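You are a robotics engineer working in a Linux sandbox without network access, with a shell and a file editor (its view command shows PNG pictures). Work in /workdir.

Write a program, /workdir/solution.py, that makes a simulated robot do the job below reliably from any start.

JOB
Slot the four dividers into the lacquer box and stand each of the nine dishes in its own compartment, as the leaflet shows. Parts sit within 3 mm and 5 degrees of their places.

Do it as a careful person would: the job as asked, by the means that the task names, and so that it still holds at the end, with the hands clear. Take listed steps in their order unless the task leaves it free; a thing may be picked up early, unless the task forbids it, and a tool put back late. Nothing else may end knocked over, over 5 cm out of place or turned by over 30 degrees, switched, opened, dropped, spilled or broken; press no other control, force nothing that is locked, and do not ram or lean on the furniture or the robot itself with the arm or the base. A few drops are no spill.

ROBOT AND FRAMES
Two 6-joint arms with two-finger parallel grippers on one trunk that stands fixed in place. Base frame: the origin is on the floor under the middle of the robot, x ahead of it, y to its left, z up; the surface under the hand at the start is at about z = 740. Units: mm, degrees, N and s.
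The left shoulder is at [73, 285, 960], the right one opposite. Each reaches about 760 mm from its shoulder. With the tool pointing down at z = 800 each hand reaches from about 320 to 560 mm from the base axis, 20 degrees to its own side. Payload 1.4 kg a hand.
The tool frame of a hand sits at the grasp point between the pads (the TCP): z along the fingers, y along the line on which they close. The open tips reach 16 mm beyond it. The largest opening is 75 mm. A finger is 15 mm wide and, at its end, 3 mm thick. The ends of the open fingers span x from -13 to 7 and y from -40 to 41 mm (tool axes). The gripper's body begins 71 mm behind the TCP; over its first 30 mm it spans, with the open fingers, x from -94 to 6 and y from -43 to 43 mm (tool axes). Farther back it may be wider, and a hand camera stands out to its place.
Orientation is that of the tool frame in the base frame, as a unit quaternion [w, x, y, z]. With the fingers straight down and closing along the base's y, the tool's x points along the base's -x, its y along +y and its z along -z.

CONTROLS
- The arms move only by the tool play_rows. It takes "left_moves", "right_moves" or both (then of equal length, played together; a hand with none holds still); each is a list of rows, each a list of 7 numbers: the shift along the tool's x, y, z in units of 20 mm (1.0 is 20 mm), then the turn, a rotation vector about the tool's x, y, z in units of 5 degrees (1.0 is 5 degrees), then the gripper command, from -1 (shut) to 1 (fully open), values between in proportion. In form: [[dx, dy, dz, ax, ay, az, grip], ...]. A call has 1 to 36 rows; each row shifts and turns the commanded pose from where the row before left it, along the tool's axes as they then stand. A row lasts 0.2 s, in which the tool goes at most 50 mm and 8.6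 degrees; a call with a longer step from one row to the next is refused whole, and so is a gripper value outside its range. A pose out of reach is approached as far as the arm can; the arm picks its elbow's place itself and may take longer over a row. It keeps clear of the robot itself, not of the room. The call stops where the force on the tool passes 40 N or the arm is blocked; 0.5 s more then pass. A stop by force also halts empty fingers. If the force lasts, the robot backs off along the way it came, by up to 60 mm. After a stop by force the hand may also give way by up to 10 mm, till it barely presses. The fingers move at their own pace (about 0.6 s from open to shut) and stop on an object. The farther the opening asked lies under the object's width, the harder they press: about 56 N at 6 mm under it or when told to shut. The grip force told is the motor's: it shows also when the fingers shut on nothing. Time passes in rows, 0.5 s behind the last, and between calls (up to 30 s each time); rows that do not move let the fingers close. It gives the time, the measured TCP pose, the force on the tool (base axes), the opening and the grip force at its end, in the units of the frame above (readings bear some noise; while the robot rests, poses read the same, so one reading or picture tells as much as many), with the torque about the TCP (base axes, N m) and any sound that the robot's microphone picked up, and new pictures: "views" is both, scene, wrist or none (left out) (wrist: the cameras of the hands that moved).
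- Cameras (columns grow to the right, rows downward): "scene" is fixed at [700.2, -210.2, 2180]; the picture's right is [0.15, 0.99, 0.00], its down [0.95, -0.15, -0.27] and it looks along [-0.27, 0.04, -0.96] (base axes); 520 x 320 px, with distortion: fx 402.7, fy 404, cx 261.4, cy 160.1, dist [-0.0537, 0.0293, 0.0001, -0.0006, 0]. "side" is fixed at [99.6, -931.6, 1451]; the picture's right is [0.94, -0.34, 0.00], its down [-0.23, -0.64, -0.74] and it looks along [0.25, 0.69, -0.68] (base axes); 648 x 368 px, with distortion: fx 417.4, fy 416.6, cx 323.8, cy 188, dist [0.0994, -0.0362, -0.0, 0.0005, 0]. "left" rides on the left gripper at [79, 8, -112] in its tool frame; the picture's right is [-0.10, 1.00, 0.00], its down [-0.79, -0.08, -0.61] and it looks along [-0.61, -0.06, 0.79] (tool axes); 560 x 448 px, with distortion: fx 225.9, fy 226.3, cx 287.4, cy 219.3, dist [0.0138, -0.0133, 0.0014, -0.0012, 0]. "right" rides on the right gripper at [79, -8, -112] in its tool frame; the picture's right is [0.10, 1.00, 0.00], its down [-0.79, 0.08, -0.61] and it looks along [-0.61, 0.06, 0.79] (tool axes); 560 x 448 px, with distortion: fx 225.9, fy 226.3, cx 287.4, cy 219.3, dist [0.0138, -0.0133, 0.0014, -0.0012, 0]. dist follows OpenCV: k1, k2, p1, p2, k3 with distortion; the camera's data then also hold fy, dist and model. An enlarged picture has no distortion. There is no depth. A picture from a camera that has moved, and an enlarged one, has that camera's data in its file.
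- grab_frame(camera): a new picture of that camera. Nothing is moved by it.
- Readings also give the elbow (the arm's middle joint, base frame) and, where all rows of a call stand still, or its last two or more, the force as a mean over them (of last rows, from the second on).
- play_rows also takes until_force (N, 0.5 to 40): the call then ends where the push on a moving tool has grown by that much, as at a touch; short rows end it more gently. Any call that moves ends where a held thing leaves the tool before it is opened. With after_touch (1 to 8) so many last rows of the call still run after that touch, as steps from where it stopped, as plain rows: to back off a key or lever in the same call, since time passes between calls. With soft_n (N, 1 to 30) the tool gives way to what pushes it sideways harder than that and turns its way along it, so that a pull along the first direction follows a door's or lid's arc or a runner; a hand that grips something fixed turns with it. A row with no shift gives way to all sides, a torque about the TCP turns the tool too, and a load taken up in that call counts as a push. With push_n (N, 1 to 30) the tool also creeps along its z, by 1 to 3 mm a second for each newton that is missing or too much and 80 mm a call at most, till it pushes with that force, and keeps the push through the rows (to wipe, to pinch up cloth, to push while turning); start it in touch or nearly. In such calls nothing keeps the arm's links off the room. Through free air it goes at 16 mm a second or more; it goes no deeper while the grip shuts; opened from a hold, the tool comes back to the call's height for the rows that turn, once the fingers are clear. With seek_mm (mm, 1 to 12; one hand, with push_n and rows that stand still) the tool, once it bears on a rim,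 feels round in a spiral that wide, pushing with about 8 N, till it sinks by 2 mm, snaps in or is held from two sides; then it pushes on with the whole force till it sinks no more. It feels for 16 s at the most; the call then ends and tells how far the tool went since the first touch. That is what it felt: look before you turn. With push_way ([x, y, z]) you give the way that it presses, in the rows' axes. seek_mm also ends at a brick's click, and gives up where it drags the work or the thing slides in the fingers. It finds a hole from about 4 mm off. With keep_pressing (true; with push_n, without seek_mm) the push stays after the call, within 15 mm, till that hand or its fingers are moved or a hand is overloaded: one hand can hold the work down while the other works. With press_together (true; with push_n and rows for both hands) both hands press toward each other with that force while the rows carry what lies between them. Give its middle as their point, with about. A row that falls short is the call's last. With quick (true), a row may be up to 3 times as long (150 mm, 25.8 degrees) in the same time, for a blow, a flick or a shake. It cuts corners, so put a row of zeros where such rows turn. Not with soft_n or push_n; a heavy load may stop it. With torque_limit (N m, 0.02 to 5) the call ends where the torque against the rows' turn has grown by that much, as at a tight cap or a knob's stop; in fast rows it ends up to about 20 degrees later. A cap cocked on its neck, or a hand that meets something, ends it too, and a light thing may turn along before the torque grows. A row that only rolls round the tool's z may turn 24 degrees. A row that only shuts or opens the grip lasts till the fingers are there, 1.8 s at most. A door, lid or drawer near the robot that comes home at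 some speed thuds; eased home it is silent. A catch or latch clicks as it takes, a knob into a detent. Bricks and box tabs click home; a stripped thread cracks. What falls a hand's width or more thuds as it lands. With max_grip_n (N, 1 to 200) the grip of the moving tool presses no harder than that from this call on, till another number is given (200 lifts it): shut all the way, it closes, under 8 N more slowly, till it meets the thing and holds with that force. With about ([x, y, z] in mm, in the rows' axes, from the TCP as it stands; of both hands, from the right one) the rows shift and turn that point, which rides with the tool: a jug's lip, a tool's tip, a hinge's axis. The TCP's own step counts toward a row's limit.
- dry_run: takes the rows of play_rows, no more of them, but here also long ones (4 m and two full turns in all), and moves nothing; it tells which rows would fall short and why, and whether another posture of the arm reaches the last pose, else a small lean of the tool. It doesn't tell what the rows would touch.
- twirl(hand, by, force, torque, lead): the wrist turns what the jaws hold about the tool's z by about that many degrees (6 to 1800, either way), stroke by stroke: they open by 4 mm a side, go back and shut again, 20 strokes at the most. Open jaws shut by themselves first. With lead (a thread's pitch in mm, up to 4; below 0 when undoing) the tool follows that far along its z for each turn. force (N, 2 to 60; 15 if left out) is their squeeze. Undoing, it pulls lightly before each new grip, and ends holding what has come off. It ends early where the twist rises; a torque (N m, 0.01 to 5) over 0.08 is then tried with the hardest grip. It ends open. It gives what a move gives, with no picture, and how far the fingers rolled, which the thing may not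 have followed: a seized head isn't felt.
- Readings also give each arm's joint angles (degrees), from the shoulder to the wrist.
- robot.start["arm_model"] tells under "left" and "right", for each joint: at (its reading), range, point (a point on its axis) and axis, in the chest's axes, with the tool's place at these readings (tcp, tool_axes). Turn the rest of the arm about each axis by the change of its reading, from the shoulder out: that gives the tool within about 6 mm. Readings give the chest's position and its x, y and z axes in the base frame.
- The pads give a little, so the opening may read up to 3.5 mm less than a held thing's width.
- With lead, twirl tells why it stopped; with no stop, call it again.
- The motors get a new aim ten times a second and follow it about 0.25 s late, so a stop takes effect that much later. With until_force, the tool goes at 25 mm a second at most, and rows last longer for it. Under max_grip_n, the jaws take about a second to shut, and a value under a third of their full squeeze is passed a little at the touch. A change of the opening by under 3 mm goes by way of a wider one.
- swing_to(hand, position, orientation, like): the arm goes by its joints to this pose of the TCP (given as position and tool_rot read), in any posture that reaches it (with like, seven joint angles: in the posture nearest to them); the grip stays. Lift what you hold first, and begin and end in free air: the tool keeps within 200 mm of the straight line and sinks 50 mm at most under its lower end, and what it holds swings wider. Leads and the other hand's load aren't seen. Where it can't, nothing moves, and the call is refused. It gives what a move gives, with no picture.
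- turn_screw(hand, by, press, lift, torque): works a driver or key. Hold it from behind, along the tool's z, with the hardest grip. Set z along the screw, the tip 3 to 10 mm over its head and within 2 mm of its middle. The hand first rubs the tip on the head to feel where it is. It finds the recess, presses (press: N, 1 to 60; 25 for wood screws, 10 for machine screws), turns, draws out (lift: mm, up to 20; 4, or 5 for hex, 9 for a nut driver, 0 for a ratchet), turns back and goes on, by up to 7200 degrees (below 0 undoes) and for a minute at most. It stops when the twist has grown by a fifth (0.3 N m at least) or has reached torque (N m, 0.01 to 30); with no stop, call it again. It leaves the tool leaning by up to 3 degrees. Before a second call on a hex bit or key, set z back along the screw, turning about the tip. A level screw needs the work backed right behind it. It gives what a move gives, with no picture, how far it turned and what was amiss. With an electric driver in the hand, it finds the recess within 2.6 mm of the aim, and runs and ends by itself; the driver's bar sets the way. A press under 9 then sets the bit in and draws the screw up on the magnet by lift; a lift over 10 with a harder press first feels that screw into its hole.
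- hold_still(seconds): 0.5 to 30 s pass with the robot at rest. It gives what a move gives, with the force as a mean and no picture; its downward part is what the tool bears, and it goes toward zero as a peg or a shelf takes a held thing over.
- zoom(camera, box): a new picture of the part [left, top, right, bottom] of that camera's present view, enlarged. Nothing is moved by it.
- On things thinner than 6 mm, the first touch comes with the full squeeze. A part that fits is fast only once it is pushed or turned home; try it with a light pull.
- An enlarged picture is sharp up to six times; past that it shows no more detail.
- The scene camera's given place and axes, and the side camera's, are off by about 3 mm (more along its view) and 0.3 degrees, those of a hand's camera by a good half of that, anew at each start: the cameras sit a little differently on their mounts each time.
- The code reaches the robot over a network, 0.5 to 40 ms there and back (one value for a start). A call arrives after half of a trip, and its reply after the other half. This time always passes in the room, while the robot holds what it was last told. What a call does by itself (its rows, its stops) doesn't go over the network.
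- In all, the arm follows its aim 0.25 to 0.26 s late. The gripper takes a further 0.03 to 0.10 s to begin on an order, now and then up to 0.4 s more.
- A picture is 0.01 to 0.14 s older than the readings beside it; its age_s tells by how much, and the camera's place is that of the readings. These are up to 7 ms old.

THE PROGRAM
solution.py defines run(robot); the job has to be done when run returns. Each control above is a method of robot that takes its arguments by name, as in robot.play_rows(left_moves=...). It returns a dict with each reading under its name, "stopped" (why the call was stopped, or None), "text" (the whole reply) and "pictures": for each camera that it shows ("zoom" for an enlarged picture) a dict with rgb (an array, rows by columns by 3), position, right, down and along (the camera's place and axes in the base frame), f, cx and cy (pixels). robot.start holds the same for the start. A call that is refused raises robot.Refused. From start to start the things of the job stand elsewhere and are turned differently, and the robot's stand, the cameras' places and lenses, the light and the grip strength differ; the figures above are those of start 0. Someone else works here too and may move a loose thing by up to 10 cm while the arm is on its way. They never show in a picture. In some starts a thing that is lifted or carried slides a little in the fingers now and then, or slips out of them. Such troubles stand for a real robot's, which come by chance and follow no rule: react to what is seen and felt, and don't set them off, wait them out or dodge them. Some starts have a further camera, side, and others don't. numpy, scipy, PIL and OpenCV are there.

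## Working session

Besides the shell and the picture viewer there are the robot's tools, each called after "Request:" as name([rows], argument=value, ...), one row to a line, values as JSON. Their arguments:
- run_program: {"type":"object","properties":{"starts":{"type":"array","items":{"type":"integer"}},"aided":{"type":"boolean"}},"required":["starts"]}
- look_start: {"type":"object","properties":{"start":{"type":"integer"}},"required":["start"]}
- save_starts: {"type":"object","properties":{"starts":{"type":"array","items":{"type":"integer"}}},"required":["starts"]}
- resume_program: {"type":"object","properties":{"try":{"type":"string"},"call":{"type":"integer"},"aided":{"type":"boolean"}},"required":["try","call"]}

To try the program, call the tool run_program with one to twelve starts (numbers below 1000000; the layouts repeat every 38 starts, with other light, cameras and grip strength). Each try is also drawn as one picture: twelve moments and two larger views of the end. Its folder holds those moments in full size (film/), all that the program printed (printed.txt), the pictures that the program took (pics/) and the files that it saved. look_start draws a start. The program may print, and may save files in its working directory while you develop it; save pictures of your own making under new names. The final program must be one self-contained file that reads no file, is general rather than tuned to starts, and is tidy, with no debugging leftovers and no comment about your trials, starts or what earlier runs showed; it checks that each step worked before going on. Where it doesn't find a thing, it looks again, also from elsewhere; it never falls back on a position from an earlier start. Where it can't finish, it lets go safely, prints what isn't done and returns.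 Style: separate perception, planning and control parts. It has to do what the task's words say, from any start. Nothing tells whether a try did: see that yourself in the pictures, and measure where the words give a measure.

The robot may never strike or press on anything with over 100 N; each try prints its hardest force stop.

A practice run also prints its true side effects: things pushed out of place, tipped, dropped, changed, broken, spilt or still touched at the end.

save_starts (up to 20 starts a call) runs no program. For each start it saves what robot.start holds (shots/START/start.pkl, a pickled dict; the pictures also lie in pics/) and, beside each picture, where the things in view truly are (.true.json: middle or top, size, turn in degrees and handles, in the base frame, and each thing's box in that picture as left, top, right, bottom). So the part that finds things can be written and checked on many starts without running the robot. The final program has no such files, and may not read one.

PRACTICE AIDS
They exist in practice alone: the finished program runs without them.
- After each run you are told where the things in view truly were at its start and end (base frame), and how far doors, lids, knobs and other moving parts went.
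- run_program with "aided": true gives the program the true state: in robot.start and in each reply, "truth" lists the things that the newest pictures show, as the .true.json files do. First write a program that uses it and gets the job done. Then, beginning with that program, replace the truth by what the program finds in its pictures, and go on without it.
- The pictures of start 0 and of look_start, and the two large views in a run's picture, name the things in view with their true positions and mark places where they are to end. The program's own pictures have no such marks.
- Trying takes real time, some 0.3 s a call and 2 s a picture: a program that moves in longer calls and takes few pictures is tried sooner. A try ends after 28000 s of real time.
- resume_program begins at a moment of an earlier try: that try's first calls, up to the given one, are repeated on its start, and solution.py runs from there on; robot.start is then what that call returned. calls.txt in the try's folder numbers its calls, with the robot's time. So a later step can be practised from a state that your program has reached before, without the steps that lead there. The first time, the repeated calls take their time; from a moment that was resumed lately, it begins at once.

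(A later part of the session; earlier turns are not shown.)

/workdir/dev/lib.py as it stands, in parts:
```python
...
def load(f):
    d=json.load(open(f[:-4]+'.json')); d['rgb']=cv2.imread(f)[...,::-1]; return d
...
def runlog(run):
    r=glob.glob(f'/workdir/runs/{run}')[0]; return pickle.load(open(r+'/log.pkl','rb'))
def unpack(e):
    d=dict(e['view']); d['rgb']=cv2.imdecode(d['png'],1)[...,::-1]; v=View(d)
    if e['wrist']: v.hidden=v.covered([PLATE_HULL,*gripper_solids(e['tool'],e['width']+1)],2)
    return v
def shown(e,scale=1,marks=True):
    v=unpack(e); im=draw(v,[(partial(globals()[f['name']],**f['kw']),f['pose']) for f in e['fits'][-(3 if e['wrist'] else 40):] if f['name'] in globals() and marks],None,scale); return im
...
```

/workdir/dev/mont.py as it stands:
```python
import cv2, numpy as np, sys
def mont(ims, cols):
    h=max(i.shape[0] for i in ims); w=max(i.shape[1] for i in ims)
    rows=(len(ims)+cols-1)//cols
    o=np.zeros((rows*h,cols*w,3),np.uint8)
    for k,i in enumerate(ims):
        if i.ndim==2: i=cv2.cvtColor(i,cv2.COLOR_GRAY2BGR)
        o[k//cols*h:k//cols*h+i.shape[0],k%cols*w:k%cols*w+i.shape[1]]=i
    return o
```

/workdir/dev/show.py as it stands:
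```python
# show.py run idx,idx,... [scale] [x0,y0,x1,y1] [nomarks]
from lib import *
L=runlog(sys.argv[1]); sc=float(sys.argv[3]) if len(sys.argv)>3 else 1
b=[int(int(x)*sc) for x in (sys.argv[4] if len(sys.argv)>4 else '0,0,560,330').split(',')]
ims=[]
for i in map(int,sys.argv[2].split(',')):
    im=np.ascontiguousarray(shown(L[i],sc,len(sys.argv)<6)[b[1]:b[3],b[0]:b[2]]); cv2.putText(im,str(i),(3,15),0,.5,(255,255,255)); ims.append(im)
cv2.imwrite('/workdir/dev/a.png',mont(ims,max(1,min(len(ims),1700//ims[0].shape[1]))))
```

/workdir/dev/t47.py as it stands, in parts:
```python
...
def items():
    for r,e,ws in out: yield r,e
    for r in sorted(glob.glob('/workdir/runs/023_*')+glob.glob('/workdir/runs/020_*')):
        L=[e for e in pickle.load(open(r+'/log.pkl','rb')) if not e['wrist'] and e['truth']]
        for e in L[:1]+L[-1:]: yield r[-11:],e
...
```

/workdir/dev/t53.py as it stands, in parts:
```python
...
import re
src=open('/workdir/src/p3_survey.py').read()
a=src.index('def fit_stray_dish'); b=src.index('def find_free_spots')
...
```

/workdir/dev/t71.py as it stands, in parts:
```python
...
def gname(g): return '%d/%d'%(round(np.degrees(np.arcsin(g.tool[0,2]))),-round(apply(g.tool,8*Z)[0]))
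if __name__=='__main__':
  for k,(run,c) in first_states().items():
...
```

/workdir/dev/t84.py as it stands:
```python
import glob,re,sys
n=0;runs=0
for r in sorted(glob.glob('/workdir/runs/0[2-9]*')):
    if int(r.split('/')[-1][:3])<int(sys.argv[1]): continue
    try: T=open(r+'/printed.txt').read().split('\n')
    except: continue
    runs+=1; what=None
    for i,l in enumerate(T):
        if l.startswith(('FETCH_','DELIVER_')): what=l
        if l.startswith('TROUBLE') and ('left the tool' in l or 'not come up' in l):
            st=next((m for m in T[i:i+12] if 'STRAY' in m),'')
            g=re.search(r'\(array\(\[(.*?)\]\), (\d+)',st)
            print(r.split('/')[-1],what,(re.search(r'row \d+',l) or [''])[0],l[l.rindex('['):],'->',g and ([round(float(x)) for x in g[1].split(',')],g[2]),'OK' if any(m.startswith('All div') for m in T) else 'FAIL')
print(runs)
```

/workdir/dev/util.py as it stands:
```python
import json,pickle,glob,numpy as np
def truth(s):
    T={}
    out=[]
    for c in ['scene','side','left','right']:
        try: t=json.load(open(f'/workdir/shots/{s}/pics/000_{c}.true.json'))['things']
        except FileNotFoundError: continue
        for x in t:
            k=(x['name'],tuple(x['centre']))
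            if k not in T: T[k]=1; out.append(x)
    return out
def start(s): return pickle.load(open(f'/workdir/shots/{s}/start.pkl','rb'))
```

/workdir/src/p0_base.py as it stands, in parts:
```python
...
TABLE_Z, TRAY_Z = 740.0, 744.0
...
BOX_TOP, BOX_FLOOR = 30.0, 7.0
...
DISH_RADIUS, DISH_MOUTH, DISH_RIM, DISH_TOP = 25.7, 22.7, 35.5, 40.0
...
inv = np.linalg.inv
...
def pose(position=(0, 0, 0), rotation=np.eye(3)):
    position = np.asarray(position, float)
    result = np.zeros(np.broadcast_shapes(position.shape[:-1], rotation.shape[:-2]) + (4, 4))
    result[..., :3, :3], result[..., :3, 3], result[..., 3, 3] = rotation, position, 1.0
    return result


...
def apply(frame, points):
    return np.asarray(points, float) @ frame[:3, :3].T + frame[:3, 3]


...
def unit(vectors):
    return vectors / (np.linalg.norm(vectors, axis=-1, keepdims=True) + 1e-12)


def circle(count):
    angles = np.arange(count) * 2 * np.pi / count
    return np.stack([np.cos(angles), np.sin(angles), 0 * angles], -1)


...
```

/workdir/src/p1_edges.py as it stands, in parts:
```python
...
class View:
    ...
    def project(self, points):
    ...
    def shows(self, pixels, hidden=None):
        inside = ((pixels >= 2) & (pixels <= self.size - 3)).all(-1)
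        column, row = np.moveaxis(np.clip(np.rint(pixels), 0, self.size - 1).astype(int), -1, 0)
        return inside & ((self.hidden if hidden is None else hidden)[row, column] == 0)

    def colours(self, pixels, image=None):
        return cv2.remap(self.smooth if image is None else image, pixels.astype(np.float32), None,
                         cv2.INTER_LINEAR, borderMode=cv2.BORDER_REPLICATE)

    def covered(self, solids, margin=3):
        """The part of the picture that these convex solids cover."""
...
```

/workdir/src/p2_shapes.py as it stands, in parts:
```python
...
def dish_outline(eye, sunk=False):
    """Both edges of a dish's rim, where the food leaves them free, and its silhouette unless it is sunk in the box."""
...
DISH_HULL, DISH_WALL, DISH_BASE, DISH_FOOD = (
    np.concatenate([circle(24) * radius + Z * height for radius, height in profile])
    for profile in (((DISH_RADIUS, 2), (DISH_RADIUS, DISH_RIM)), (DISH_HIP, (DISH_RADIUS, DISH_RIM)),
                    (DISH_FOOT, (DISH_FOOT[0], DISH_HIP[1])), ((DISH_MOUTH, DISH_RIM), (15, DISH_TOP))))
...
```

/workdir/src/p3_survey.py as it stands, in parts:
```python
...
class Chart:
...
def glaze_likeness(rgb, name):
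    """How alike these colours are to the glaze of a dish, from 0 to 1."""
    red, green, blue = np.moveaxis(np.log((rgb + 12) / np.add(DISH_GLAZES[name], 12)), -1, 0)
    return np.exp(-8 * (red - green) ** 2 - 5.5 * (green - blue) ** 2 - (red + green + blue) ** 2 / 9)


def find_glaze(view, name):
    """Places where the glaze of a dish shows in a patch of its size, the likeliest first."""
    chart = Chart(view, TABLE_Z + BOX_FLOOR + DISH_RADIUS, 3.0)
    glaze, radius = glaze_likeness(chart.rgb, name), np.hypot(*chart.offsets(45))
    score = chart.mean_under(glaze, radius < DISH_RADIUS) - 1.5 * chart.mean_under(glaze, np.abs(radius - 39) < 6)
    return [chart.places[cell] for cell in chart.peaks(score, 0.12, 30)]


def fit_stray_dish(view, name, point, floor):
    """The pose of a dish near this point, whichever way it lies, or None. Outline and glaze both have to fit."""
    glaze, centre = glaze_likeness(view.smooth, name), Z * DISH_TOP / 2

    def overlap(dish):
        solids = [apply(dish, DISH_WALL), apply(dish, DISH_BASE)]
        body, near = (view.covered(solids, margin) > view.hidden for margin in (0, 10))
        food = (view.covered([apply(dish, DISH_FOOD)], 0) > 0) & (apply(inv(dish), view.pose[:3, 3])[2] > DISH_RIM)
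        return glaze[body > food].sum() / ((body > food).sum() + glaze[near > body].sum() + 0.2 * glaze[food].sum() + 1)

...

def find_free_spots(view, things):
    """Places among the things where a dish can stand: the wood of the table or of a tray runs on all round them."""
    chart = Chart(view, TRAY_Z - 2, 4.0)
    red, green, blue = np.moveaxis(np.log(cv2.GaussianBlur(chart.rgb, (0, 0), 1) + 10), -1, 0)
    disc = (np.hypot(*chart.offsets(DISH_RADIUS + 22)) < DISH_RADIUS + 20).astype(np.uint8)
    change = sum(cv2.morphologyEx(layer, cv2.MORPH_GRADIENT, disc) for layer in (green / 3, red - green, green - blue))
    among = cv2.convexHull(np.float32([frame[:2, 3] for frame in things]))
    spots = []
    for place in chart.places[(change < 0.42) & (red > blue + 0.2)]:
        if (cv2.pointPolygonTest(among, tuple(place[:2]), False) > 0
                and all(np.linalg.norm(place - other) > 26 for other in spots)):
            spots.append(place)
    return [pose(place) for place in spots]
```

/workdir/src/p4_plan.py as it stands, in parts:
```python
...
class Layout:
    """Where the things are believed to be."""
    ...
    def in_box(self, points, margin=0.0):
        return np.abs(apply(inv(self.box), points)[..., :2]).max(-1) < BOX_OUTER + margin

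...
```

```bash
cd /workdir; grep -a -E "^SURVEY|^CAL" runs/050_start196/printed.txt | head -6 | cut -c1-170; sed -n '/TROUBLE c496/,/FETCH_DISH carrot c610/p' runs/050_start196/printed.txt | grep -v -E '^      step|^   #' | cut -c1-170 | head -40; grep -a -n "PLAN" runs/050_start196/printed.txt | sed -n 7,14p | cut -c1-150
```

```text
SURVEY #0 c17 box [410.95 -40.92] -4.1 bars 4 + 0 dishes 8 placed 0 leaflet True
SURVEY #17 c64 box [410.95 -40.93] -4.1 bars 4 + 0 dishes 8 placed 0 leaflet True
CAL right 8 [  0.15  -0.15   0.19  -3.21   0.02  -1.46 -16.98  -4.12  -1.21  -0.34   0.41  -0.34   0.04   0.06   0.02]
CAL left 8 [ 0.85  0.09  0.98  2.65 -0.45  2.12  5.86 -0.53 -2.78  0.06 -0.59 -0.49  0.02 -0.02 -0.02]
SURVEY #77 c252 box [410.85 -40.95] -4.1 bars 0 + 4 dishes 8 placed 0 leaflet True |blac[6.5 2.3]
SURVEY #150 c510 box [410.85 -40.98] -4.1 bars 0 + 4 dishes 8 placed 8 leaflet True |salm[ 0.1 -0.5] |ches[0.9 0.1] |lotu[0.2 0. ] |egg [-0.5  0.2] |blac[0.4 0.3] |fish[ 
TROUBLE c496 no dish is to be seen within reach [330. -35. 834.] 61.2
Setback: no dish is to be seen within reach
SURVEY #150 c510 box [410.85 -40.98] -4.1 bars 0 + 4 dishes 8 placed 8 leaflet True |salm[ 0.1 -0.5] |ches[0.9 0.1] |lotu[0.2 0. ] |egg [-0.5  0.2] |blac[0.4 0.3] |fish[ 
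SEARCH_DISH carrot c510
EXAMINE carrot c520
 STRAY #152 carrot [ 84.  423.  772.7] None None None
 STRAY #153 carrot [ 84.  423.  772.7] None None None
 STRAY #154 carrot [276.   57.  772.7] (array([264.4 ,  56.52, 767.75]), 90, array([-1.  , -0.01, -0.  ])) None None
 PLAN None
 PLAN None
FETCH_DISH carrot c532
   grip 0 -> 23.8
   grip 63.0 -> 62.6
TROUBLE c538 the fingers missed the carrot dish [252.  54. 779.] 62.6
Setback: the fingers missed the carrot dish
SURVEY #156 c552 box [410.85 -40.97] -4.1 bars 0 + 4 dishes 8 placed 8 leaflet True |salm[ 0.1 -0.5] |ches[0.9 0.1] |lotu[0.1 0. ] |egg [-0.5  0.2] |blac[0.4 0.2] |fish[ 
SEARCH_DISH carrot c552
EXAMINE carrot c562
 STRAY #158 carrot [ 84.  429.  772.7] None None None
 STRAY #159 carrot [ 84.  429.  772.7] None None None
 STRAY #160 carrot [276.   57.  772.7] (array([263.26,  48.48, 810.22]), 92, array([-1.  , -0.01, -0.04])) None None
 PLAN None
 PLAN None
FETCH_DISH carrot c573
TROUBLE c575 the hand's camera does not show the carrot dish where it was [258.  47. 869.] 63.0
Setback: the hand's camera does not show the carrot dish where it was
SURVEY #162 c589 box [410.85 -40.97] -4.1 bars 0 + 4 dishes 8 placed 8 leaflet True |salm[ 0.1 -0.5] |ches[0.9 0.1] |lotu[ 0.1 -0. ] |egg [-0.5  0.1] |blac[0.4 0.2] |fish
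SEARCH_DISH carrot c589
EXAMINE carrot c599
 STRAY #164 carrot [ 84.  429.  772.7] None None None
 STRAY #165 carrot [ 84.  429.  772.7] None None None
 STRAY #166 carrot [276.   57.  772.7] (array([265.  ,  65.31, 767.69]), 90, array([-1.  , -0.01, -0.  ])) None None
 PLAN None
 PLAN None
FETCH_DISH carrot c610
185: PLAN spin 0 right lean 30 cost 8.6 firm 1 yaw 9 at [ 0.  0. 26.] via None
209: PLAN spin 0 left lean 20 cost 7.5 firm 1 yaw -50 at [ 0.  0. 26.] via None
233: PLAN spin 0 left lean 20 cost 7.1 firm 1 yaw -50 at [ 0.  0. 26.] via None
250: PLAN spin 0 left lean -5 cost 9.5 firm 1 yaw -140 at [ 0.  0. 26.] via None
279: PLAN spin 0 right lean 30 cost 8.4 firm 1 yaw 40 at [ 0.  0. 26.] via None
305: PLAN spin 0 right lean 30 cost 8.4 firm 1 yaw 40 at [ 0.  0. 26.] via None
329: PLAN spin 0 right lean 20 cost 6.9 firm 1 yaw 9 at [ 0.  0. 26.] via None
354: PLAN spin 0 right lean 20 cost 7.0 firm 1 yaw 40 at [ 0.  0. 26.] via None
```

```bash
cd /workdir/dev; python3 - <<'EOF'
from lib import *
L=runlog('050_start196'); 
a=shown(L[0],1,False)[150:900,250:1250]
a=cv2.resize(a,(896,672)); b=shown(L[154],1,True)[:336]; c=shown(runlog('050_start167')[58],1,False)[:336]
cv2.imwrite('a.png',np.hstack([a,np.vstack([b,c])]))
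v=unpack(L[0]); print(v.project(np.array([775,-320,770.])))
EOF
```

```text
[415.99 482.94]
```

View /workdir/dev/a.png

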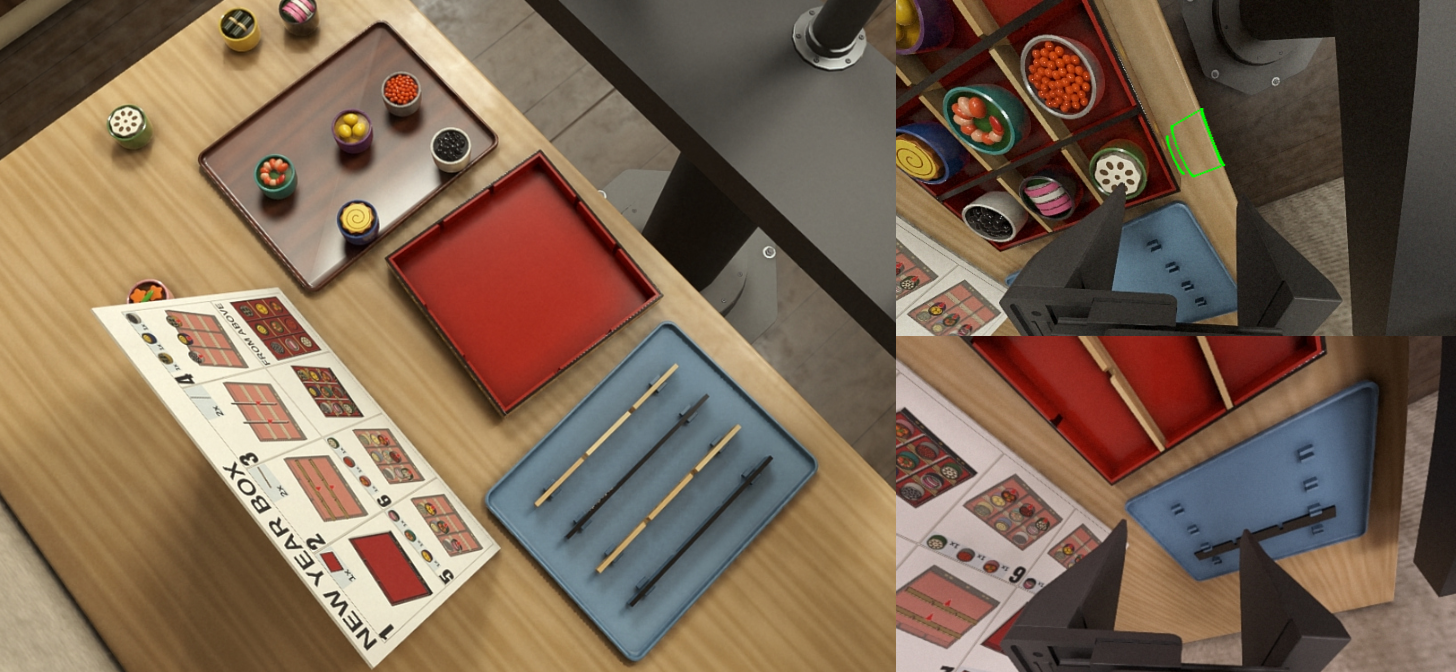

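```bash
cd /workdir; sed -n '/FETCH_DISH fish cake c277/,$p' runs/050_start186/printed.txt | grep -a -E 'fish cake|PLAN rake' | grep -a -v -E '^Setback|^EXAMINE|^SEARCH|^DELIVER' | cut -c1-150 | head -50; grep -a -E "^CAL|RAKE|PLAN rake" runs/050_start186/printed.txt | cut -c1-200 | head -5
```

```text
FETCH_DISH fish cake c277
FETCH_DISH fish cake c279
TROUBLE c302 the fingers do not get far enough round the fish cake dish [ 749. -474.  792.] 62.5
 STRAY #91 fish cake [ 752.66 -469.78  768.  ] (array([ 748.85, -469.78,  762.09]), 0, array([ 0., -0.,  1.])) None None
 PLAN rake None None
FETCH_DISH fish cake c328
 PLAN rake None None
FETCH_DISH fish cake c330
 STOOD fish cake [  58.15 -446.7    -6.37] 2.8 
FETCH_DISH fish cake c465
TROUBLE c467 the hand's camera does not show the fish cake dish where it was [ 609. -407.  822.] 63.3
 STRAY #134 fish cake [ 636.44 -362.45  768.  ] None None None
 STRAY #135 fish cake [ 636.44 -362.45  768.  ] None None None
 STRAY #136 fish cake [528.   96.  772.7] None None None
 STRAY #137 fish cake [528.   96.  772.7] None None None
 STRAY #139 fish cake [ 636.43 -362.47  768.  ] None None None
 STRAY #140 fish cake [ 636.43 -362.47  768.  ] None None None
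 STRAY #141 fish cake [ 534.  -135.   772.7] None None None
 STRAY #142 fish cake [ 534.  -135.   772.7] None None None
 STRAY #143 fish cake [ 633.  -261.   772.7] None None None
 STRAY #144 fish cake [ 633.  -261.   772.7] None None None
 STRAY #146 fish cake [ 636.43 -362.47  768.  ] None None None
 STRAY #147 fish cake [ 636.43 -362.47  768.  ] None None None
 STRAY #148 fish cake [543.  -81.  772.7] None None None
 STRAY #149 fish cake [543.  -81.  772.7] None None None
 STRAY #150 fish cake [582.  231.  772.7] None None None
 STRAY #151 fish cake [582.  231.  772.7] None None None
 STRAY #153 fish cake [ 636.43 -362.47  768.  ] None None None
 STRAY #154 fish cake [ 636.43 -362.47  768.  ] None None None
 STRAY #155 fish cake [ 432.  -198.   772.7] None None None
 STRAY #156 fish cake [ 432.  -198.   772.7] (array([ 433.55, -194.12,  763.76]), 67, array([-0.11,  0.91,  0.4 ])) None None
FETCH_DISH fish cake c546
TROUBLE c549 the hand's camera does not show the fish cake dish where it was [ 434. -187.  825.] 62.5
 STRAY #160 fish cake [ 636.43 -362.29  768.  ] None None None
 STRAY #161 fish cake [ 636.43 -362.29  768.  ] None None None
 STRAY #162 fish cake [528.   96.  772.7] None None None
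 STRAY #163 fish cake [528.   96.  772.7] None None None
 STRAY #165 fish cake [ 636.45 -362.24  768.  ] None None None
 STRAY #166 fish cake [ 636.45 -362.24  768.  ] None None None
 STRAY #167 fish cake [ 534.  -135.   772.7] None None None
 STRAY #168 fish cake [ 534.  -135.   772.7] None None None
 STRAY #169 fish cake [ 633.  -264.   772.7] None None None
 STRAY #170 fish cake [ 633.  -264.   772.7] None None None
 STRAY #172 fish cake [ 636.45 -362.24  768.  ] None None None
 STRAY #173 fish cake [ 636.45 -362.24  768.  ] None None None
 STRAY #174 fish cake [543.  -84.  772.7] None None None
 STRAY #175 fish cake [543.  -84.  772.7] None None None
 STRAY #176 fish cake [579.  222.  772.7] None None None
 STRAY #177 fish cake [579.  222.  772.7] None None None
 STRAY #179 fish cake [ 636.45 -362.24  768.  ] None None None
CAL right 8 [  0.45   0.49  -0.88  -3.84  -0.82  -1.4  -15.25  -9.67   0.54   0.38   0.16  -0.52   0.02   0.13   0.02]
CAL left 8 [-0.23  0.37  0.02  0.87  0.73 -2.04  8.97 -4.76 -0.64  0.64 -0.25 -0.23  0.03 -0.01  0.05]
 PLAN rake spin 0 right lean 40 cost 25.7 firm 1 yaw 0 at [-78.   0.  17.] via [ 752.99 -463.86  742.  ] (array([ 665.62, -565.86,  760.2 ,  663.58, -502.75,  760.2 ]), 1, 3)
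RAKE_DISH fish cake c202
 PLAN rake None None
```

```bash
cd /workdir/dev; grep -a "STRAY" ../runs/050_start186/printed.txt | grep -a array | cut -c1-130; python3 - <<'EOF'
from lib import *
L=runlog('050_start186'); print([(i,e['call']) for i,e in enumerate(L) if 340<e['call']<352 or 464<e['call']<470])
EOF
python3 show.py 050_start186 98,132,134,135 1.1 80,0,500,300; python3 t84.py 23 | tail -42 | cut -c1-130
```

```text
 STRAY #83 fish cake [ 752.55 -469.73  768.  ] (array([ 748.05, -470.23,  762.1 ]), 0, array([ 0., -0.,  1.])) None None
 STRAY #91 fish cake [ 752.66 -469.78  768.  ] (array([ 748.85, -469.78,  762.09]), 0, array([ 0., -0.,  1.])) None None
 STRAY #156 fish cake [ 432.  -198.   772.7] (array([ 433.55, -194.12,  763.76]), 67, array([-0.11,  0.91,  0.4 ])) None None
 STRAY #182 fish cake [ 426.  -198.   772.7] (array([ 433.9 , -197.61,  761.24]), 104, array([ 0.  , -0.97, -0.24])) None None
 STRAY #207 fish cake [ 432.  -198.   772.7] (array([ 421.88, -193.3 ,  767.68]), 90, array([-0.,  1.,  0.])) None None
 STRAY #252 fish cake [ 633.  -261.   772.7] (array([ 670.93, -254.26,  771.65]), 41, array([0.65, 0.02, 0.76])) None None
 STRAY #285 fish cake [540.    6.  772.7] (array([529.69,   2.73, 815.68]), 150, array([-0.5 , -0.05, -0.86])) None None
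 STRAY #299 fish cake [ 633.  -264.   772.7] (array([ 671.03, -244.93,  772.13]), 41, array([0.65, 0.02, 0.76])) None None
 STRAY #310 fish cake [ 636.48 -362.23  768.  ] (array([ 636.02, -363.39,  762.78]), 1, array([0.02, 0.  , 1.  ])) None None
[(96, 350), (130, 465), (131, 467)]
023_start60 FETCH_DISH egg roll c297 row 11 [ 659. -198.  830.] 18.5 -> None OK
024_start56 FETCH_DISH fish cake c202 row 10 [ 436. -416.  828.] 17.3 -> None FAIL
024_start56 FETCH_DISH chestnut c272 row 13 [ 393. -123.  835.] 20.4 -> None FAIL
025_start39 FETCH_DISH fish cake c571 row 9 [ 563. -552.  829.] 18.4 -> ([563, -550, 758], '1') FAIL
025_start39 DELIVER_DISH salmon roe c770 row 8 [ 684. -446.  878.] 20.5 -> ([284, 15, 783], '87') FAIL
026_start50 DELIVER_DISH kelp roll c237 row 15 [367. -27. 828.] 13.4 -> None FAIL
026_start72 FETCH_BAR black c114 row 11 [434. 313. 825.] 0.0 -> None FAIL
027_start50 FETCH_BAR plain c94 row 9 [462. 314. 825.] 0.0 -> None OK
027_start50 FETCH_DISH egg roll c223  [ 427. -194.  827.] 27.9 -> ([430, -184, 754], '9') OK
027_start50 FETCH_DISH egg roll c223 row 1 [ 427. -194.  827.] 9.9 -> ([430, -184, 754], '9') OK
027_start50 FETCH_DISH salmon roe c608 row 6 [ 362. -103.  814.] 21.2 -> ([355, -96, 773], '91') OK
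028_start54 DELIVER_DISH salmon roe c358 row 10 [ 484. -270.  831.] 20.6 -> ([443, -352, 762], '0') OK
028_start71 FETCH_DISH prawn c273 row 10 [ 493. -273.  828.] 14.5 -> ([494, -272, 762], '0') OK
028_start72 FETCH_DISH fish cake c320  [ 738. -512.  847.] 0.6 -> ([791, -533, 753], '5') FAIL
028_start72 FETCH_DISH prawn c356 row 11 [ 326. -234.  823.] 20.4 -> ([789, -532, 754], '4') FAIL
034_start104 FETCH_DISH kelp roll c248 row 9 [ 555. -550.  828.] 16.6 -> ([622, -560, 761], '1') OK
034_start64 FETCH_DISH lotus root c349 row 11 [ 451. -322.  828.] 17.0 -> ([455, -364, 768], '90') OK
034_start64 FETCH_DISH lotus root c399 row 10 [330.  84. 835.] 15.8 -> ([332, 75, 767], '0') OK
034_start83 DELIVER_DISH fish cake c330 row 8 [ 434. -361.  774.] 22.6 -> ([408, -354, 762], '156') OK
034_start83 DELIVER_DISH fish cake c502 row 19 [ 313. -601.  918.] 25.9 -> ([264, -452, 768], '90') OK
034_start83 DELIVER_DISH fish cake c541 row 13 [ 371. -309.  840.] 31.0 -> ([331, -385, 765], '16') OK
034_start83 FETCH_DISH fish cake c567 row 11 [ 333. -386.  824.] 15.8 -> ([337, -382, 757], '68') OK
035_start119 FETCH_DISH black bean c240 row 10 [ 413. -578.  830.] 12.2 -> ([413, -579, 762], '0') OK
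043_start34 DELIVER_BAR black c172 row 10 [419. -11. 828.] 0.0 -> None FAIL
045_start127 FETCH_DISH black bean c262 row 10 [395.  54. 834.] 17.2 -> ([394, 57, 767], '0') OK
045_start127 FETCH_DISH egg roll c318 row 12 [ 545. -150.  828.] 20.5 -> ([543, -177, 764], '55') OK
045_start131 DELIVER_DISH lotus root c333 row 20 [377. 118. 832.] 25.7 -> ([414, 75, 779], '33') FAIL
045_start132 FETCH_DISH kelp roll c295 row 13 [ 318. -323.  828.] 20.4 -> ([318, -322, 762], '0') OK
045_start133 DELIVER_DISH kelp roll c268 row 11 [ 438. -271.  825.] 21.1 -> ([394, -331, 762], '0') OK
047_start147 DELIVER_DISH kelp roll c242 row 14 [ 450. -241.  825.] 12.2 -> ([405, -301, 762], '0') OK
047_start149 FETCH_DISH carrot c365 row 14 [ 241. -319.  834.] 10.8 -> ([267, -352, 768], '90') OK
049_start153 FETCH_DISH egg roll c224 row 10 [451. -53. 838.] 21.1 -> ([454, -48, 767], '0') OK
049_start156 FETCH_DISH black bean c212 row 9 [407.  34. 834.] 20.1 -> ([403, 36, 767], '0') OK
049_start156 FETCH_DISH fish cake c307 row 13 [ 360. -339.  827.] 20.6 -> ([356, -345, 762], '0') OK
049_start161 FETCH_DISH kelp roll c220 row 10 [ 756. -368.  839.] 15.4 -> ([756, -324, 768], '90') OK
049_start161 DELIVER_DISH kelp roll c299 row 31 [ 508. -194.  839.] 26.4 -> ([492, -167, 769], '178') OK
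050_start167 FETCH_BAR black c124 row 10 [297. 330. 824.] 0.0 -> None FAIL
050_start169 FETCH_DISH chestnut c326 row 10 [ 592. -300.  832.] 16.7 -> ([596, -297, 762], '1') OK
050_start171 FETCH_DISH kelp roll c252 row 13 [ 338. -356.  828.] 20.7 -> ([340, -352, 762], '0') OK
050_start171 DELIVER_DISH fish cake c325 row 9 [ 565. -296.  829.] 20.4 -> ([565, -383, 760], '2') OK
050_start196 FETCH_DISH black bean c232 row 11 [495.  32. 832.] 19.6 -> ([501, 36, 766], '0') FAIL
149
```

View /workdir/dev/a.png

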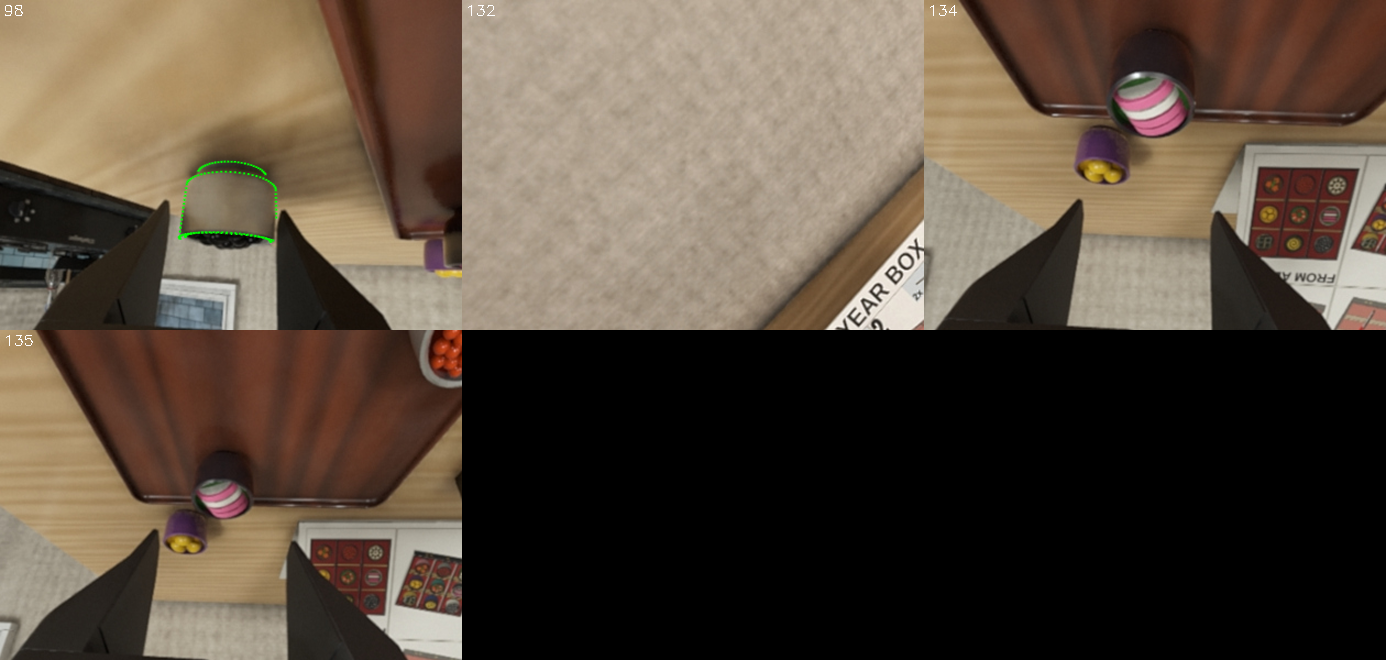

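```bash
cd /workdir/dev
cat > t95.py <<'EOF'
# collect stray views
from lib import *
import re
out=[]
for f in sorted(glob.glob('/workdir/runs/0[2-9]*/printed.txt')):
    run=f.split('/')[-2]; lines=open(f,errors='ignore').read().split('\n')
    ev=[(k,l) for k,l in enumerate(lines) if l.startswith(' STRAY #')]
    if not ev: continue
    try: L=runlog(run)
    except Exception: continue
    seen={}
    for k,l in ev:
        m=re.match(r' STRAY #(\d+) ([a-z ]+?) \[([^\]]*)\] (.*)',l); i=int(m[1]); p=np.array(m[3].split(),float)
        key=(m[2],tuple((p[:2]/15).round()),tuple((L[i]['tool'][:3,3]/20).round())); seen[key]=seen.get(key,0)+1
        found=not m[4].startswith('None')
        if seen[key]>(3 if found else 1): continue
        nxt=next((x for x in lines[k+1:] if x.startswith(('TROUBLE',' STRAY','DELIVER_DISH')) and (m[2] in x or 'left the tool' in x)),'')
        out.append(dict(run=run,i=i,name=m[2],point=p,found=found,next=nxt[:70],said=m[4],e={a:b for a,b in L[i].items() if a!='fits'}))
pickle.dump(out,open('cache/strays.pkl','wb')); print(len(out),sum(o['found'] for o in out),len({o['run'] for o in out}))
EOF
python3 t95.py
```

```text
297 190 54
```

```bash
cd /workdir/dev; cat > t96.py <<'EOF'
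# raw stray fits (no acceptance test) for all collected views
from lib import *
import lib,inspect,multiprocessing as mp
src=open('/workdir/src/p3_survey.py').read(); src=src[src.index('def fit_stray_dish'):src.index('def find_free_spots')]
exec(src[:src.index('    sound =')].replace('fit_stray_dish','raw')+'    return dict(pose=fit.pose,share=fits[0].share,count=fits[0].count,overlap=overlap(fit.pose),high=apply(fit.pose,centre)[2]-floor)\n')
def one(o):
    cv2.setNumThreads(1); e=o['e']; lay=Layout(e['box']); floor=TABLE_Z+BOX_FLOOR if lay.in_box(o['point']) else TRAY_Z-2
    return dict(raw(unpack(e),o['name'],o['point'],floor),floor=floor)
if __name__=='__main__':
    D=pickle.load(open('cache/strays.pkl','rb'))
    with mp.Pool(2) as P: R=P.map(one,D,4)
    pickle.dump(R,open('cache/strayfits.pkl','wb'))
EOF
time OMP_NUM_THREADS=1 OPENBLAS_NUM_THREADS=1 python3 t96.py
```

```text
real	7m35.426s
user	14m50.081s
sys	0m1.547s
```

```bash
cd /workdir/dev; cat > t97.py <<'EOF'
from lib import *
D=pickle.load(open('cache/strays.pkl','rb')); R=pickle.load(open('cache/strayfits.pkl','rb'))
def crop(o,T,txt,n=96):
    v=unpack(o['e']); c=v.project(apply(T,20*Z)); r=max(22,1.0*np.ptp(v.project(apply(T,DISH_HULL)),axis=0).max()); r=min(r,150); s=n/(2*r)
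    M=np.array([[s,0,n/2-s*c[0]],[0,s,n/2-s*c[1]]]); im=cv2.warpAffine(np.ascontiguousarray(v.rgb[...,::-1]).astype(np.uint8),M,(n,n))
    for u in v.project(apply(T,dish_outline(apply(inv(T),v.pose[:3,3]))[::3,0])): cv2.circle(im,tuple(np.clip(M@[*u,1],-5,200).round().astype(int)),0,(0,255,0),-1)
    cv2.putText(im,txt,(1,10),0,.36,(255,255,255)); return im
if __name__=='__main__':
    ids=[k for k,(o,r) in enumerate(zip(D,R)) if r['share']>0.55 and r['overlap']>0.08 and not(o['found'] and (o['next'].startswith('DELIVER') or 'stopped' in o['next']))]
    print(len(ids)); cv2.imwrite('a.png',mont([crop(D[k],R[k]['pose'],'%d %s'%(k,D[k]['name'][:4])) for k in ids],17))
EOF
python3 t97.py
```

```text
172
```

View /workdir/dev/a.png

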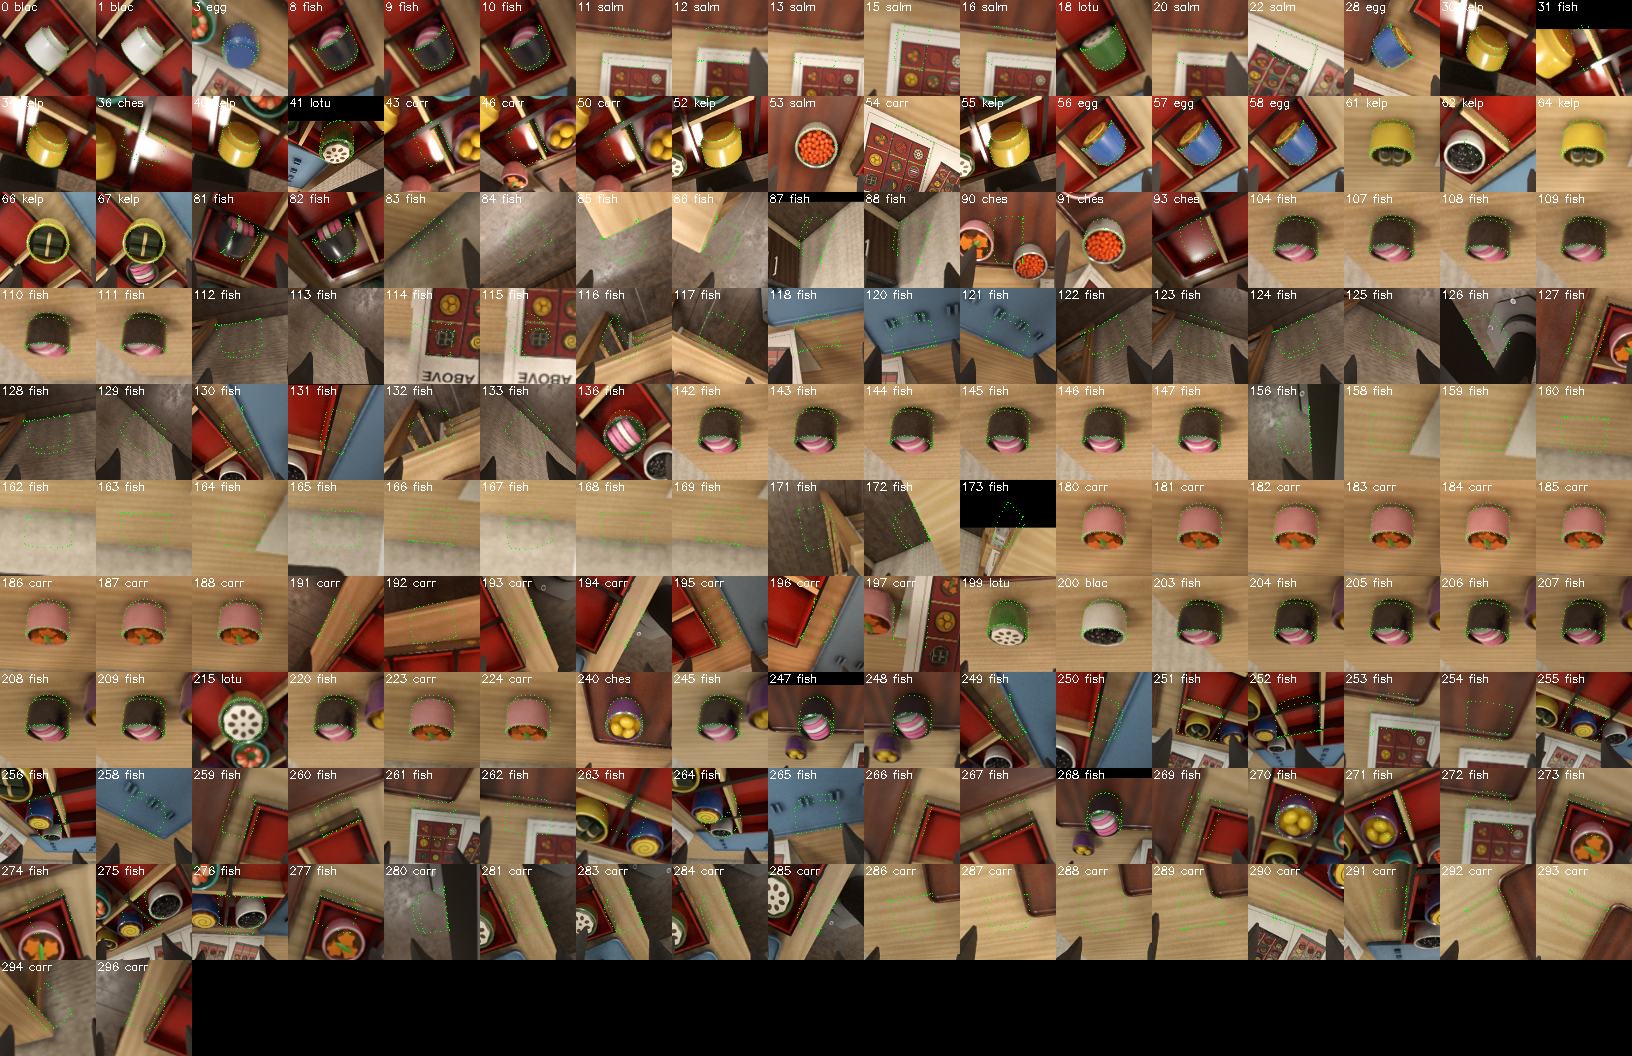

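```bash
cd /workdir/dev; cat > t98.py <<'EOF'
from t97 import *
TRUE={0,1,3,8,9,10,18,28,30,34,40,41,52,53,55,56,57,58,61,64,66,67,81,82,104,*range(107,112),136,*range(142,148),*range(180,189),199,200,*range(203,210),215,220,223,224,240,245,247,248,268}
TRUE|={k for k,o in enumerate(D) if o['found'] and (o['next'].startswith('DELIVER') or 'stopped' in o['next'])}
def feats(view,dish,name):
    body=view.covered([apply(dish,DISH_WALL),apply(dish,DISH_BASE)],0)
    cs=cv2.findContours(body,cv2.RETR_EXTERNAL,cv2.CHAIN_APPROX_NONE)[0]
    if not cs: return [0]*5
    rim=cs[0][:,0].astype(float); out=unit(rim-rim.mean(0))
    px=rim[:,None]+out[:,None]*np.array([-5,-3.5,-2,2,3,4])[:,None]
    c=np.log(view.colours(px)+12); ok=view.shows(px).all(1)
    if ok.sum()<10: return [0]*5
    d=(c[:,:3].mean(1)-c[:,3:].mean(1))[ok]
    step=np.sqrt(8*(d[:,0]-d[:,1])**2+5.5*(d[:,1]-d[:,2])**2+d.sum(1)**2/9)
    food=(view.covered([apply(dish,DISH_FOOD)],0)>0)&(apply(inv(dish),view.pose[:3,3])[2]>DISH_RIM)
    g=glaze_likeness(view.smooth,name)[(body>view.hidden)>food]
    return [*np.percentile(step,(15,30,50)),g.mean(),np.median(g)]
if __name__=='__main__':
    F=np.array([[r['share'],r['count'],r['overlap'],r['high'],*feats(unpack(o['e']),r['pose'],o['name'])] for o,r in zip(D,R)]); T=np.array([k in TRUE for k in range(len(D))])
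    for j,n in enumerate('share count overlap high s15 s30 s50 gmean gmed'.split()): print(n,'true',np.percentile(F[T,j],(0,2,5,10,50)),'false',np.percentile(F[~T,j],(50,90,95,98,100)))
    print('true low'); [print(k,D[k]['name'],F[k]) for k in np.flatnonzero(T&((F[:,0]<.78)|(F[:,2]<.25)|(F[:,5]<.6)))]
    print('false high'); [print(k,D[k]['name'],F[k]) for k in np.flatnonzero(~T&(F[:,0]>.6)&(F[:,2]>.15)&(F[:,5]>.45))]
EOF
python3 t98.py
```

```text
share true [0.67 0.75 0.79 0.85 0.94] false [0.72 0.83 0.86 0.89 0.94]
count true [123.  123.3 124.  126.  153.5] false [125.  158.  159.  159.8 164. ]
overlap true [0.2  0.25 0.31 0.33 0.5 ] false [0.32 0.49 0.5  0.53 0.58]
high true [ 9.5  12.88 18.14 19.9  20.16] false [38.05 76.71 84.91 93.52 97.56]
s15 true [0.02 0.05 0.21 0.4  0.66] false [0.06 0.27 0.39 0.49 0.65]
s30 true [0.06 0.17 0.41 0.56 0.82] false [0.11 0.51 0.68 0.81 0.95]
s50 true [0.19 0.25 0.53 0.7  1.1 ] false [0.29 1.03 1.16 1.4  1.68]
gmean true [0.2  0.29 0.4  0.44 0.66] false [0.4  0.72 0.78 0.82 0.86]
gmed true [0.02 0.2  0.4  0.45 0.73] false [0.42 0.75 0.81 0.84 0.9 ]
true low
7 fish cake [  0.82 154.     0.42  19.87   0.24   0.33   0.5    0.63   0.62]
14 salmon roe [  0.76 124.     0.6   46.73   0.02   0.06   0.19   0.88   0.92]
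19 lotus root [  0.78 161.     0.79  25.81   1.41   2.02   2.98   0.8    0.9 ]
21 salmon roe [  0.75 126.     0.45  10.95   0.06   0.42   0.71   0.65   0.93]
23 salmon roe [  0.75 124.     0.45  10.79   0.05   0.41   0.7    0.65   0.93]
24 salmon roe [  0.83 123.     0.61  28.51   0.03   0.07   0.31   0.93   0.96]
41 lotus root [  0.99 138.     0.2   21.42   1.06   1.29   1.84   0.2    0.03]
42 lotus root [  0.98 149.     0.25  23.35   1.22   1.46   1.87   0.26   0.02]
45 carrot [  0.94 123.     0.31  53.01   0.08   0.17   0.24   0.4    0.39]
48 carrot [  0.93 123.     0.31  51.99   0.08   0.17   0.27   0.4    0.41]
49 carrot [  0.96 124.     0.31  52.27   0.06   0.16   0.22   0.4    0.41]
51 carrot [  0.95 123.     0.32  51.33   0.05   0.17   0.23   0.4    0.41]
69 chestnut [  0.98 139.     0.39  47.42   0.43   0.5    0.87   0.43   0.43]
98 chestnut [  0.93 148.     0.25  44.09   0.53   0.64   0.96   0.27   0.15]
148 fish cake [  0.96 144.     0.32  17.39   0.39   0.58   0.87   0.66   0.75]
151 fish cake [  0.89 131.     0.29  25.71   0.29   0.51   0.9    0.37   0.32]
200 black bean [  0.91 165.     0.5   19.59   0.49   0.54   0.73   0.73   0.81]
210 black bean [  0.95 160.     0.54  20.47   0.46   0.59   0.65   0.75   0.82]
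218 carrot [  0.99 143.     0.35  18.11   0.4    0.53   0.68   0.86   0.88]
232 egg roll [  0.96 142.     0.23  20.25   1.18   1.88   2.31   0.24   0.13]
244 fish cake [  0.87 144.     0.36  19.91   0.32   0.45   0.82   0.61   0.61]
247 fish cake [  0.67 156.     0.44  20.1    0.34   0.43   0.5    0.68   0.72]
248 fish cake [  0.73 147.     0.36  18.07   0.45   0.54   0.64   0.51   0.54]
268 fish cake [  0.68 157.     0.43  20.08   0.32   0.41   0.49   0.67   0.7 ]
false high
43 carrot [  0.69 124.     0.33  -2.6    0.24   0.59   1.05   0.4    0.47]
46 carrot [  0.69 124.     0.18  45.83   0.31   0.67   1.14   0.22   0.  ]
50 carrot [  0.72 125.     0.31   0.67   0.25   0.48   0.98   0.36   0.41]
115 fish cake [  0.74 164.     0.27  42.35   0.14   0.51   0.8    0.36   0.3 ]
251 fish cake [  0.83 123.     0.18  84.08   0.45   0.94   1.47   0.21   0.15]
256 fish cake [  0.65 121.     0.25  49.78   0.28   0.47   0.84   0.28   0.16]
264 fish cake [  0.69 156.     0.38  53.19   0.26   0.69   1.07   0.47   0.47]
270 fish cake [  0.76 156.     0.16  20.02   0.64   0.95   1.35   0.24   0.16]
276 fish cake [  0.8  122.     0.41  61.61   0.46   0.62   0.82   0.5    0.54]
```

```bash
cd /workdir/dev; cat > t99.py <<'EOF'
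from t98 import *
TRUE-={14,21,23,24,45,48,49,51}
F=np.array([[r['share'],r['count'],r['overlap'],r['high'],*feats(unpack(o['e']),r['pose'],o['name'])] for o,r in zip(D,R)]); T=np.array([k in TRUE for k in range(len(D))])
m=F[:,0]+F[:,2]+np.minimum(F[:,4],.45); ok=(F[:,3]>10)&(F[:,3]<58)&(F[:,4]>.2)
print('true',[(k,m[k].round(2),ok[k]) for k in np.argsort(m) if T[k] and (m[k]<1.6 or not ok[k])])
print('false',[(k,m[k].round(2)) for k in np.argsort(-m) if not T[k] and ok[k]])
L=runlog('050_start196'); txt=open('/workdir/runs/050_start196/printed.txt').read()
ids=[i for i,e in enumerate(L) if e['wrist'] and e['call']>500 and e['tool'][2,3]>920]; print(ids)
ims=[]
for i in ids[-8:]:
    v=unpack(L[i]); P=find_glaze(v,'carrot'); print(i,L[i]['side'],L[i]['tool'][:3,3].round(),[tuple(p[:2].astype(int).tolist()) for p in P][:7], v.project(np.array([775,-320,762.])).round())
    ims.append(cv2.resize(shown(L[i],1,False),None,fx=.7,fy=.7))
cv2.imwrite('a.png',mont(ims,4))
print([tuple(p[:2].astype(int).tolist()) for p in find_glaze(unpack(L[150]),'carrot')])
EOF
python3 t99.py | sed 's/np.int64//g; s/np.float64//g'
```

```text
true [((268), (1.43), np.True_), ((234), (1.45), np.False_), ((247), (1.46), np.True_), ((7), (1.47), np.True_), ((151), (1.47), np.True_), ((177), (1.52), np.True_), ((248), (1.53), np.True_), ((244), (1.54), np.True_), ((152), (1.59), np.True_), ((153), (1.62), np.False_)]
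false [((270), (1.37)), ((264), (1.33)), ((271), (1.26)), ((93), (1.2)), ((46), (1.19)), ((256), (1.18)), ((91), (1.15)), ((38), (1.07)), ((35), (0.95))]
[199, 215, 218, 223]
199 right [ 350. -434.  930.] [(954, -243), (696, -237), (957, -3), (588, -453), (525, -585), (276, -381), (372, -579)] [401. 301.]
215 right [ 351. -435.  931.] [(954, -243), (699, -237), (957, 0), (738, -225), (594, -453), (525, -585), (276, -384)] [401. 300.]
218 right [ 349. -222.  931.] [(342, 51), (420, 36), (957, -666), (546, -84), (342, -468), (954, -438), (273, -261)] [176. 301.]
223 right [265.  -5. 929.] [(345, 45), (177, 594), (960, 267), (183, 168), (261, -102), (954, 18), (168, 264)] [-249.  109.]
[(405, 33), (339, 39), (954, -696), (84, 261), (171, 129), (84, 426), (495, 30), (276, 57), (84, 42), (84, 135)]
```

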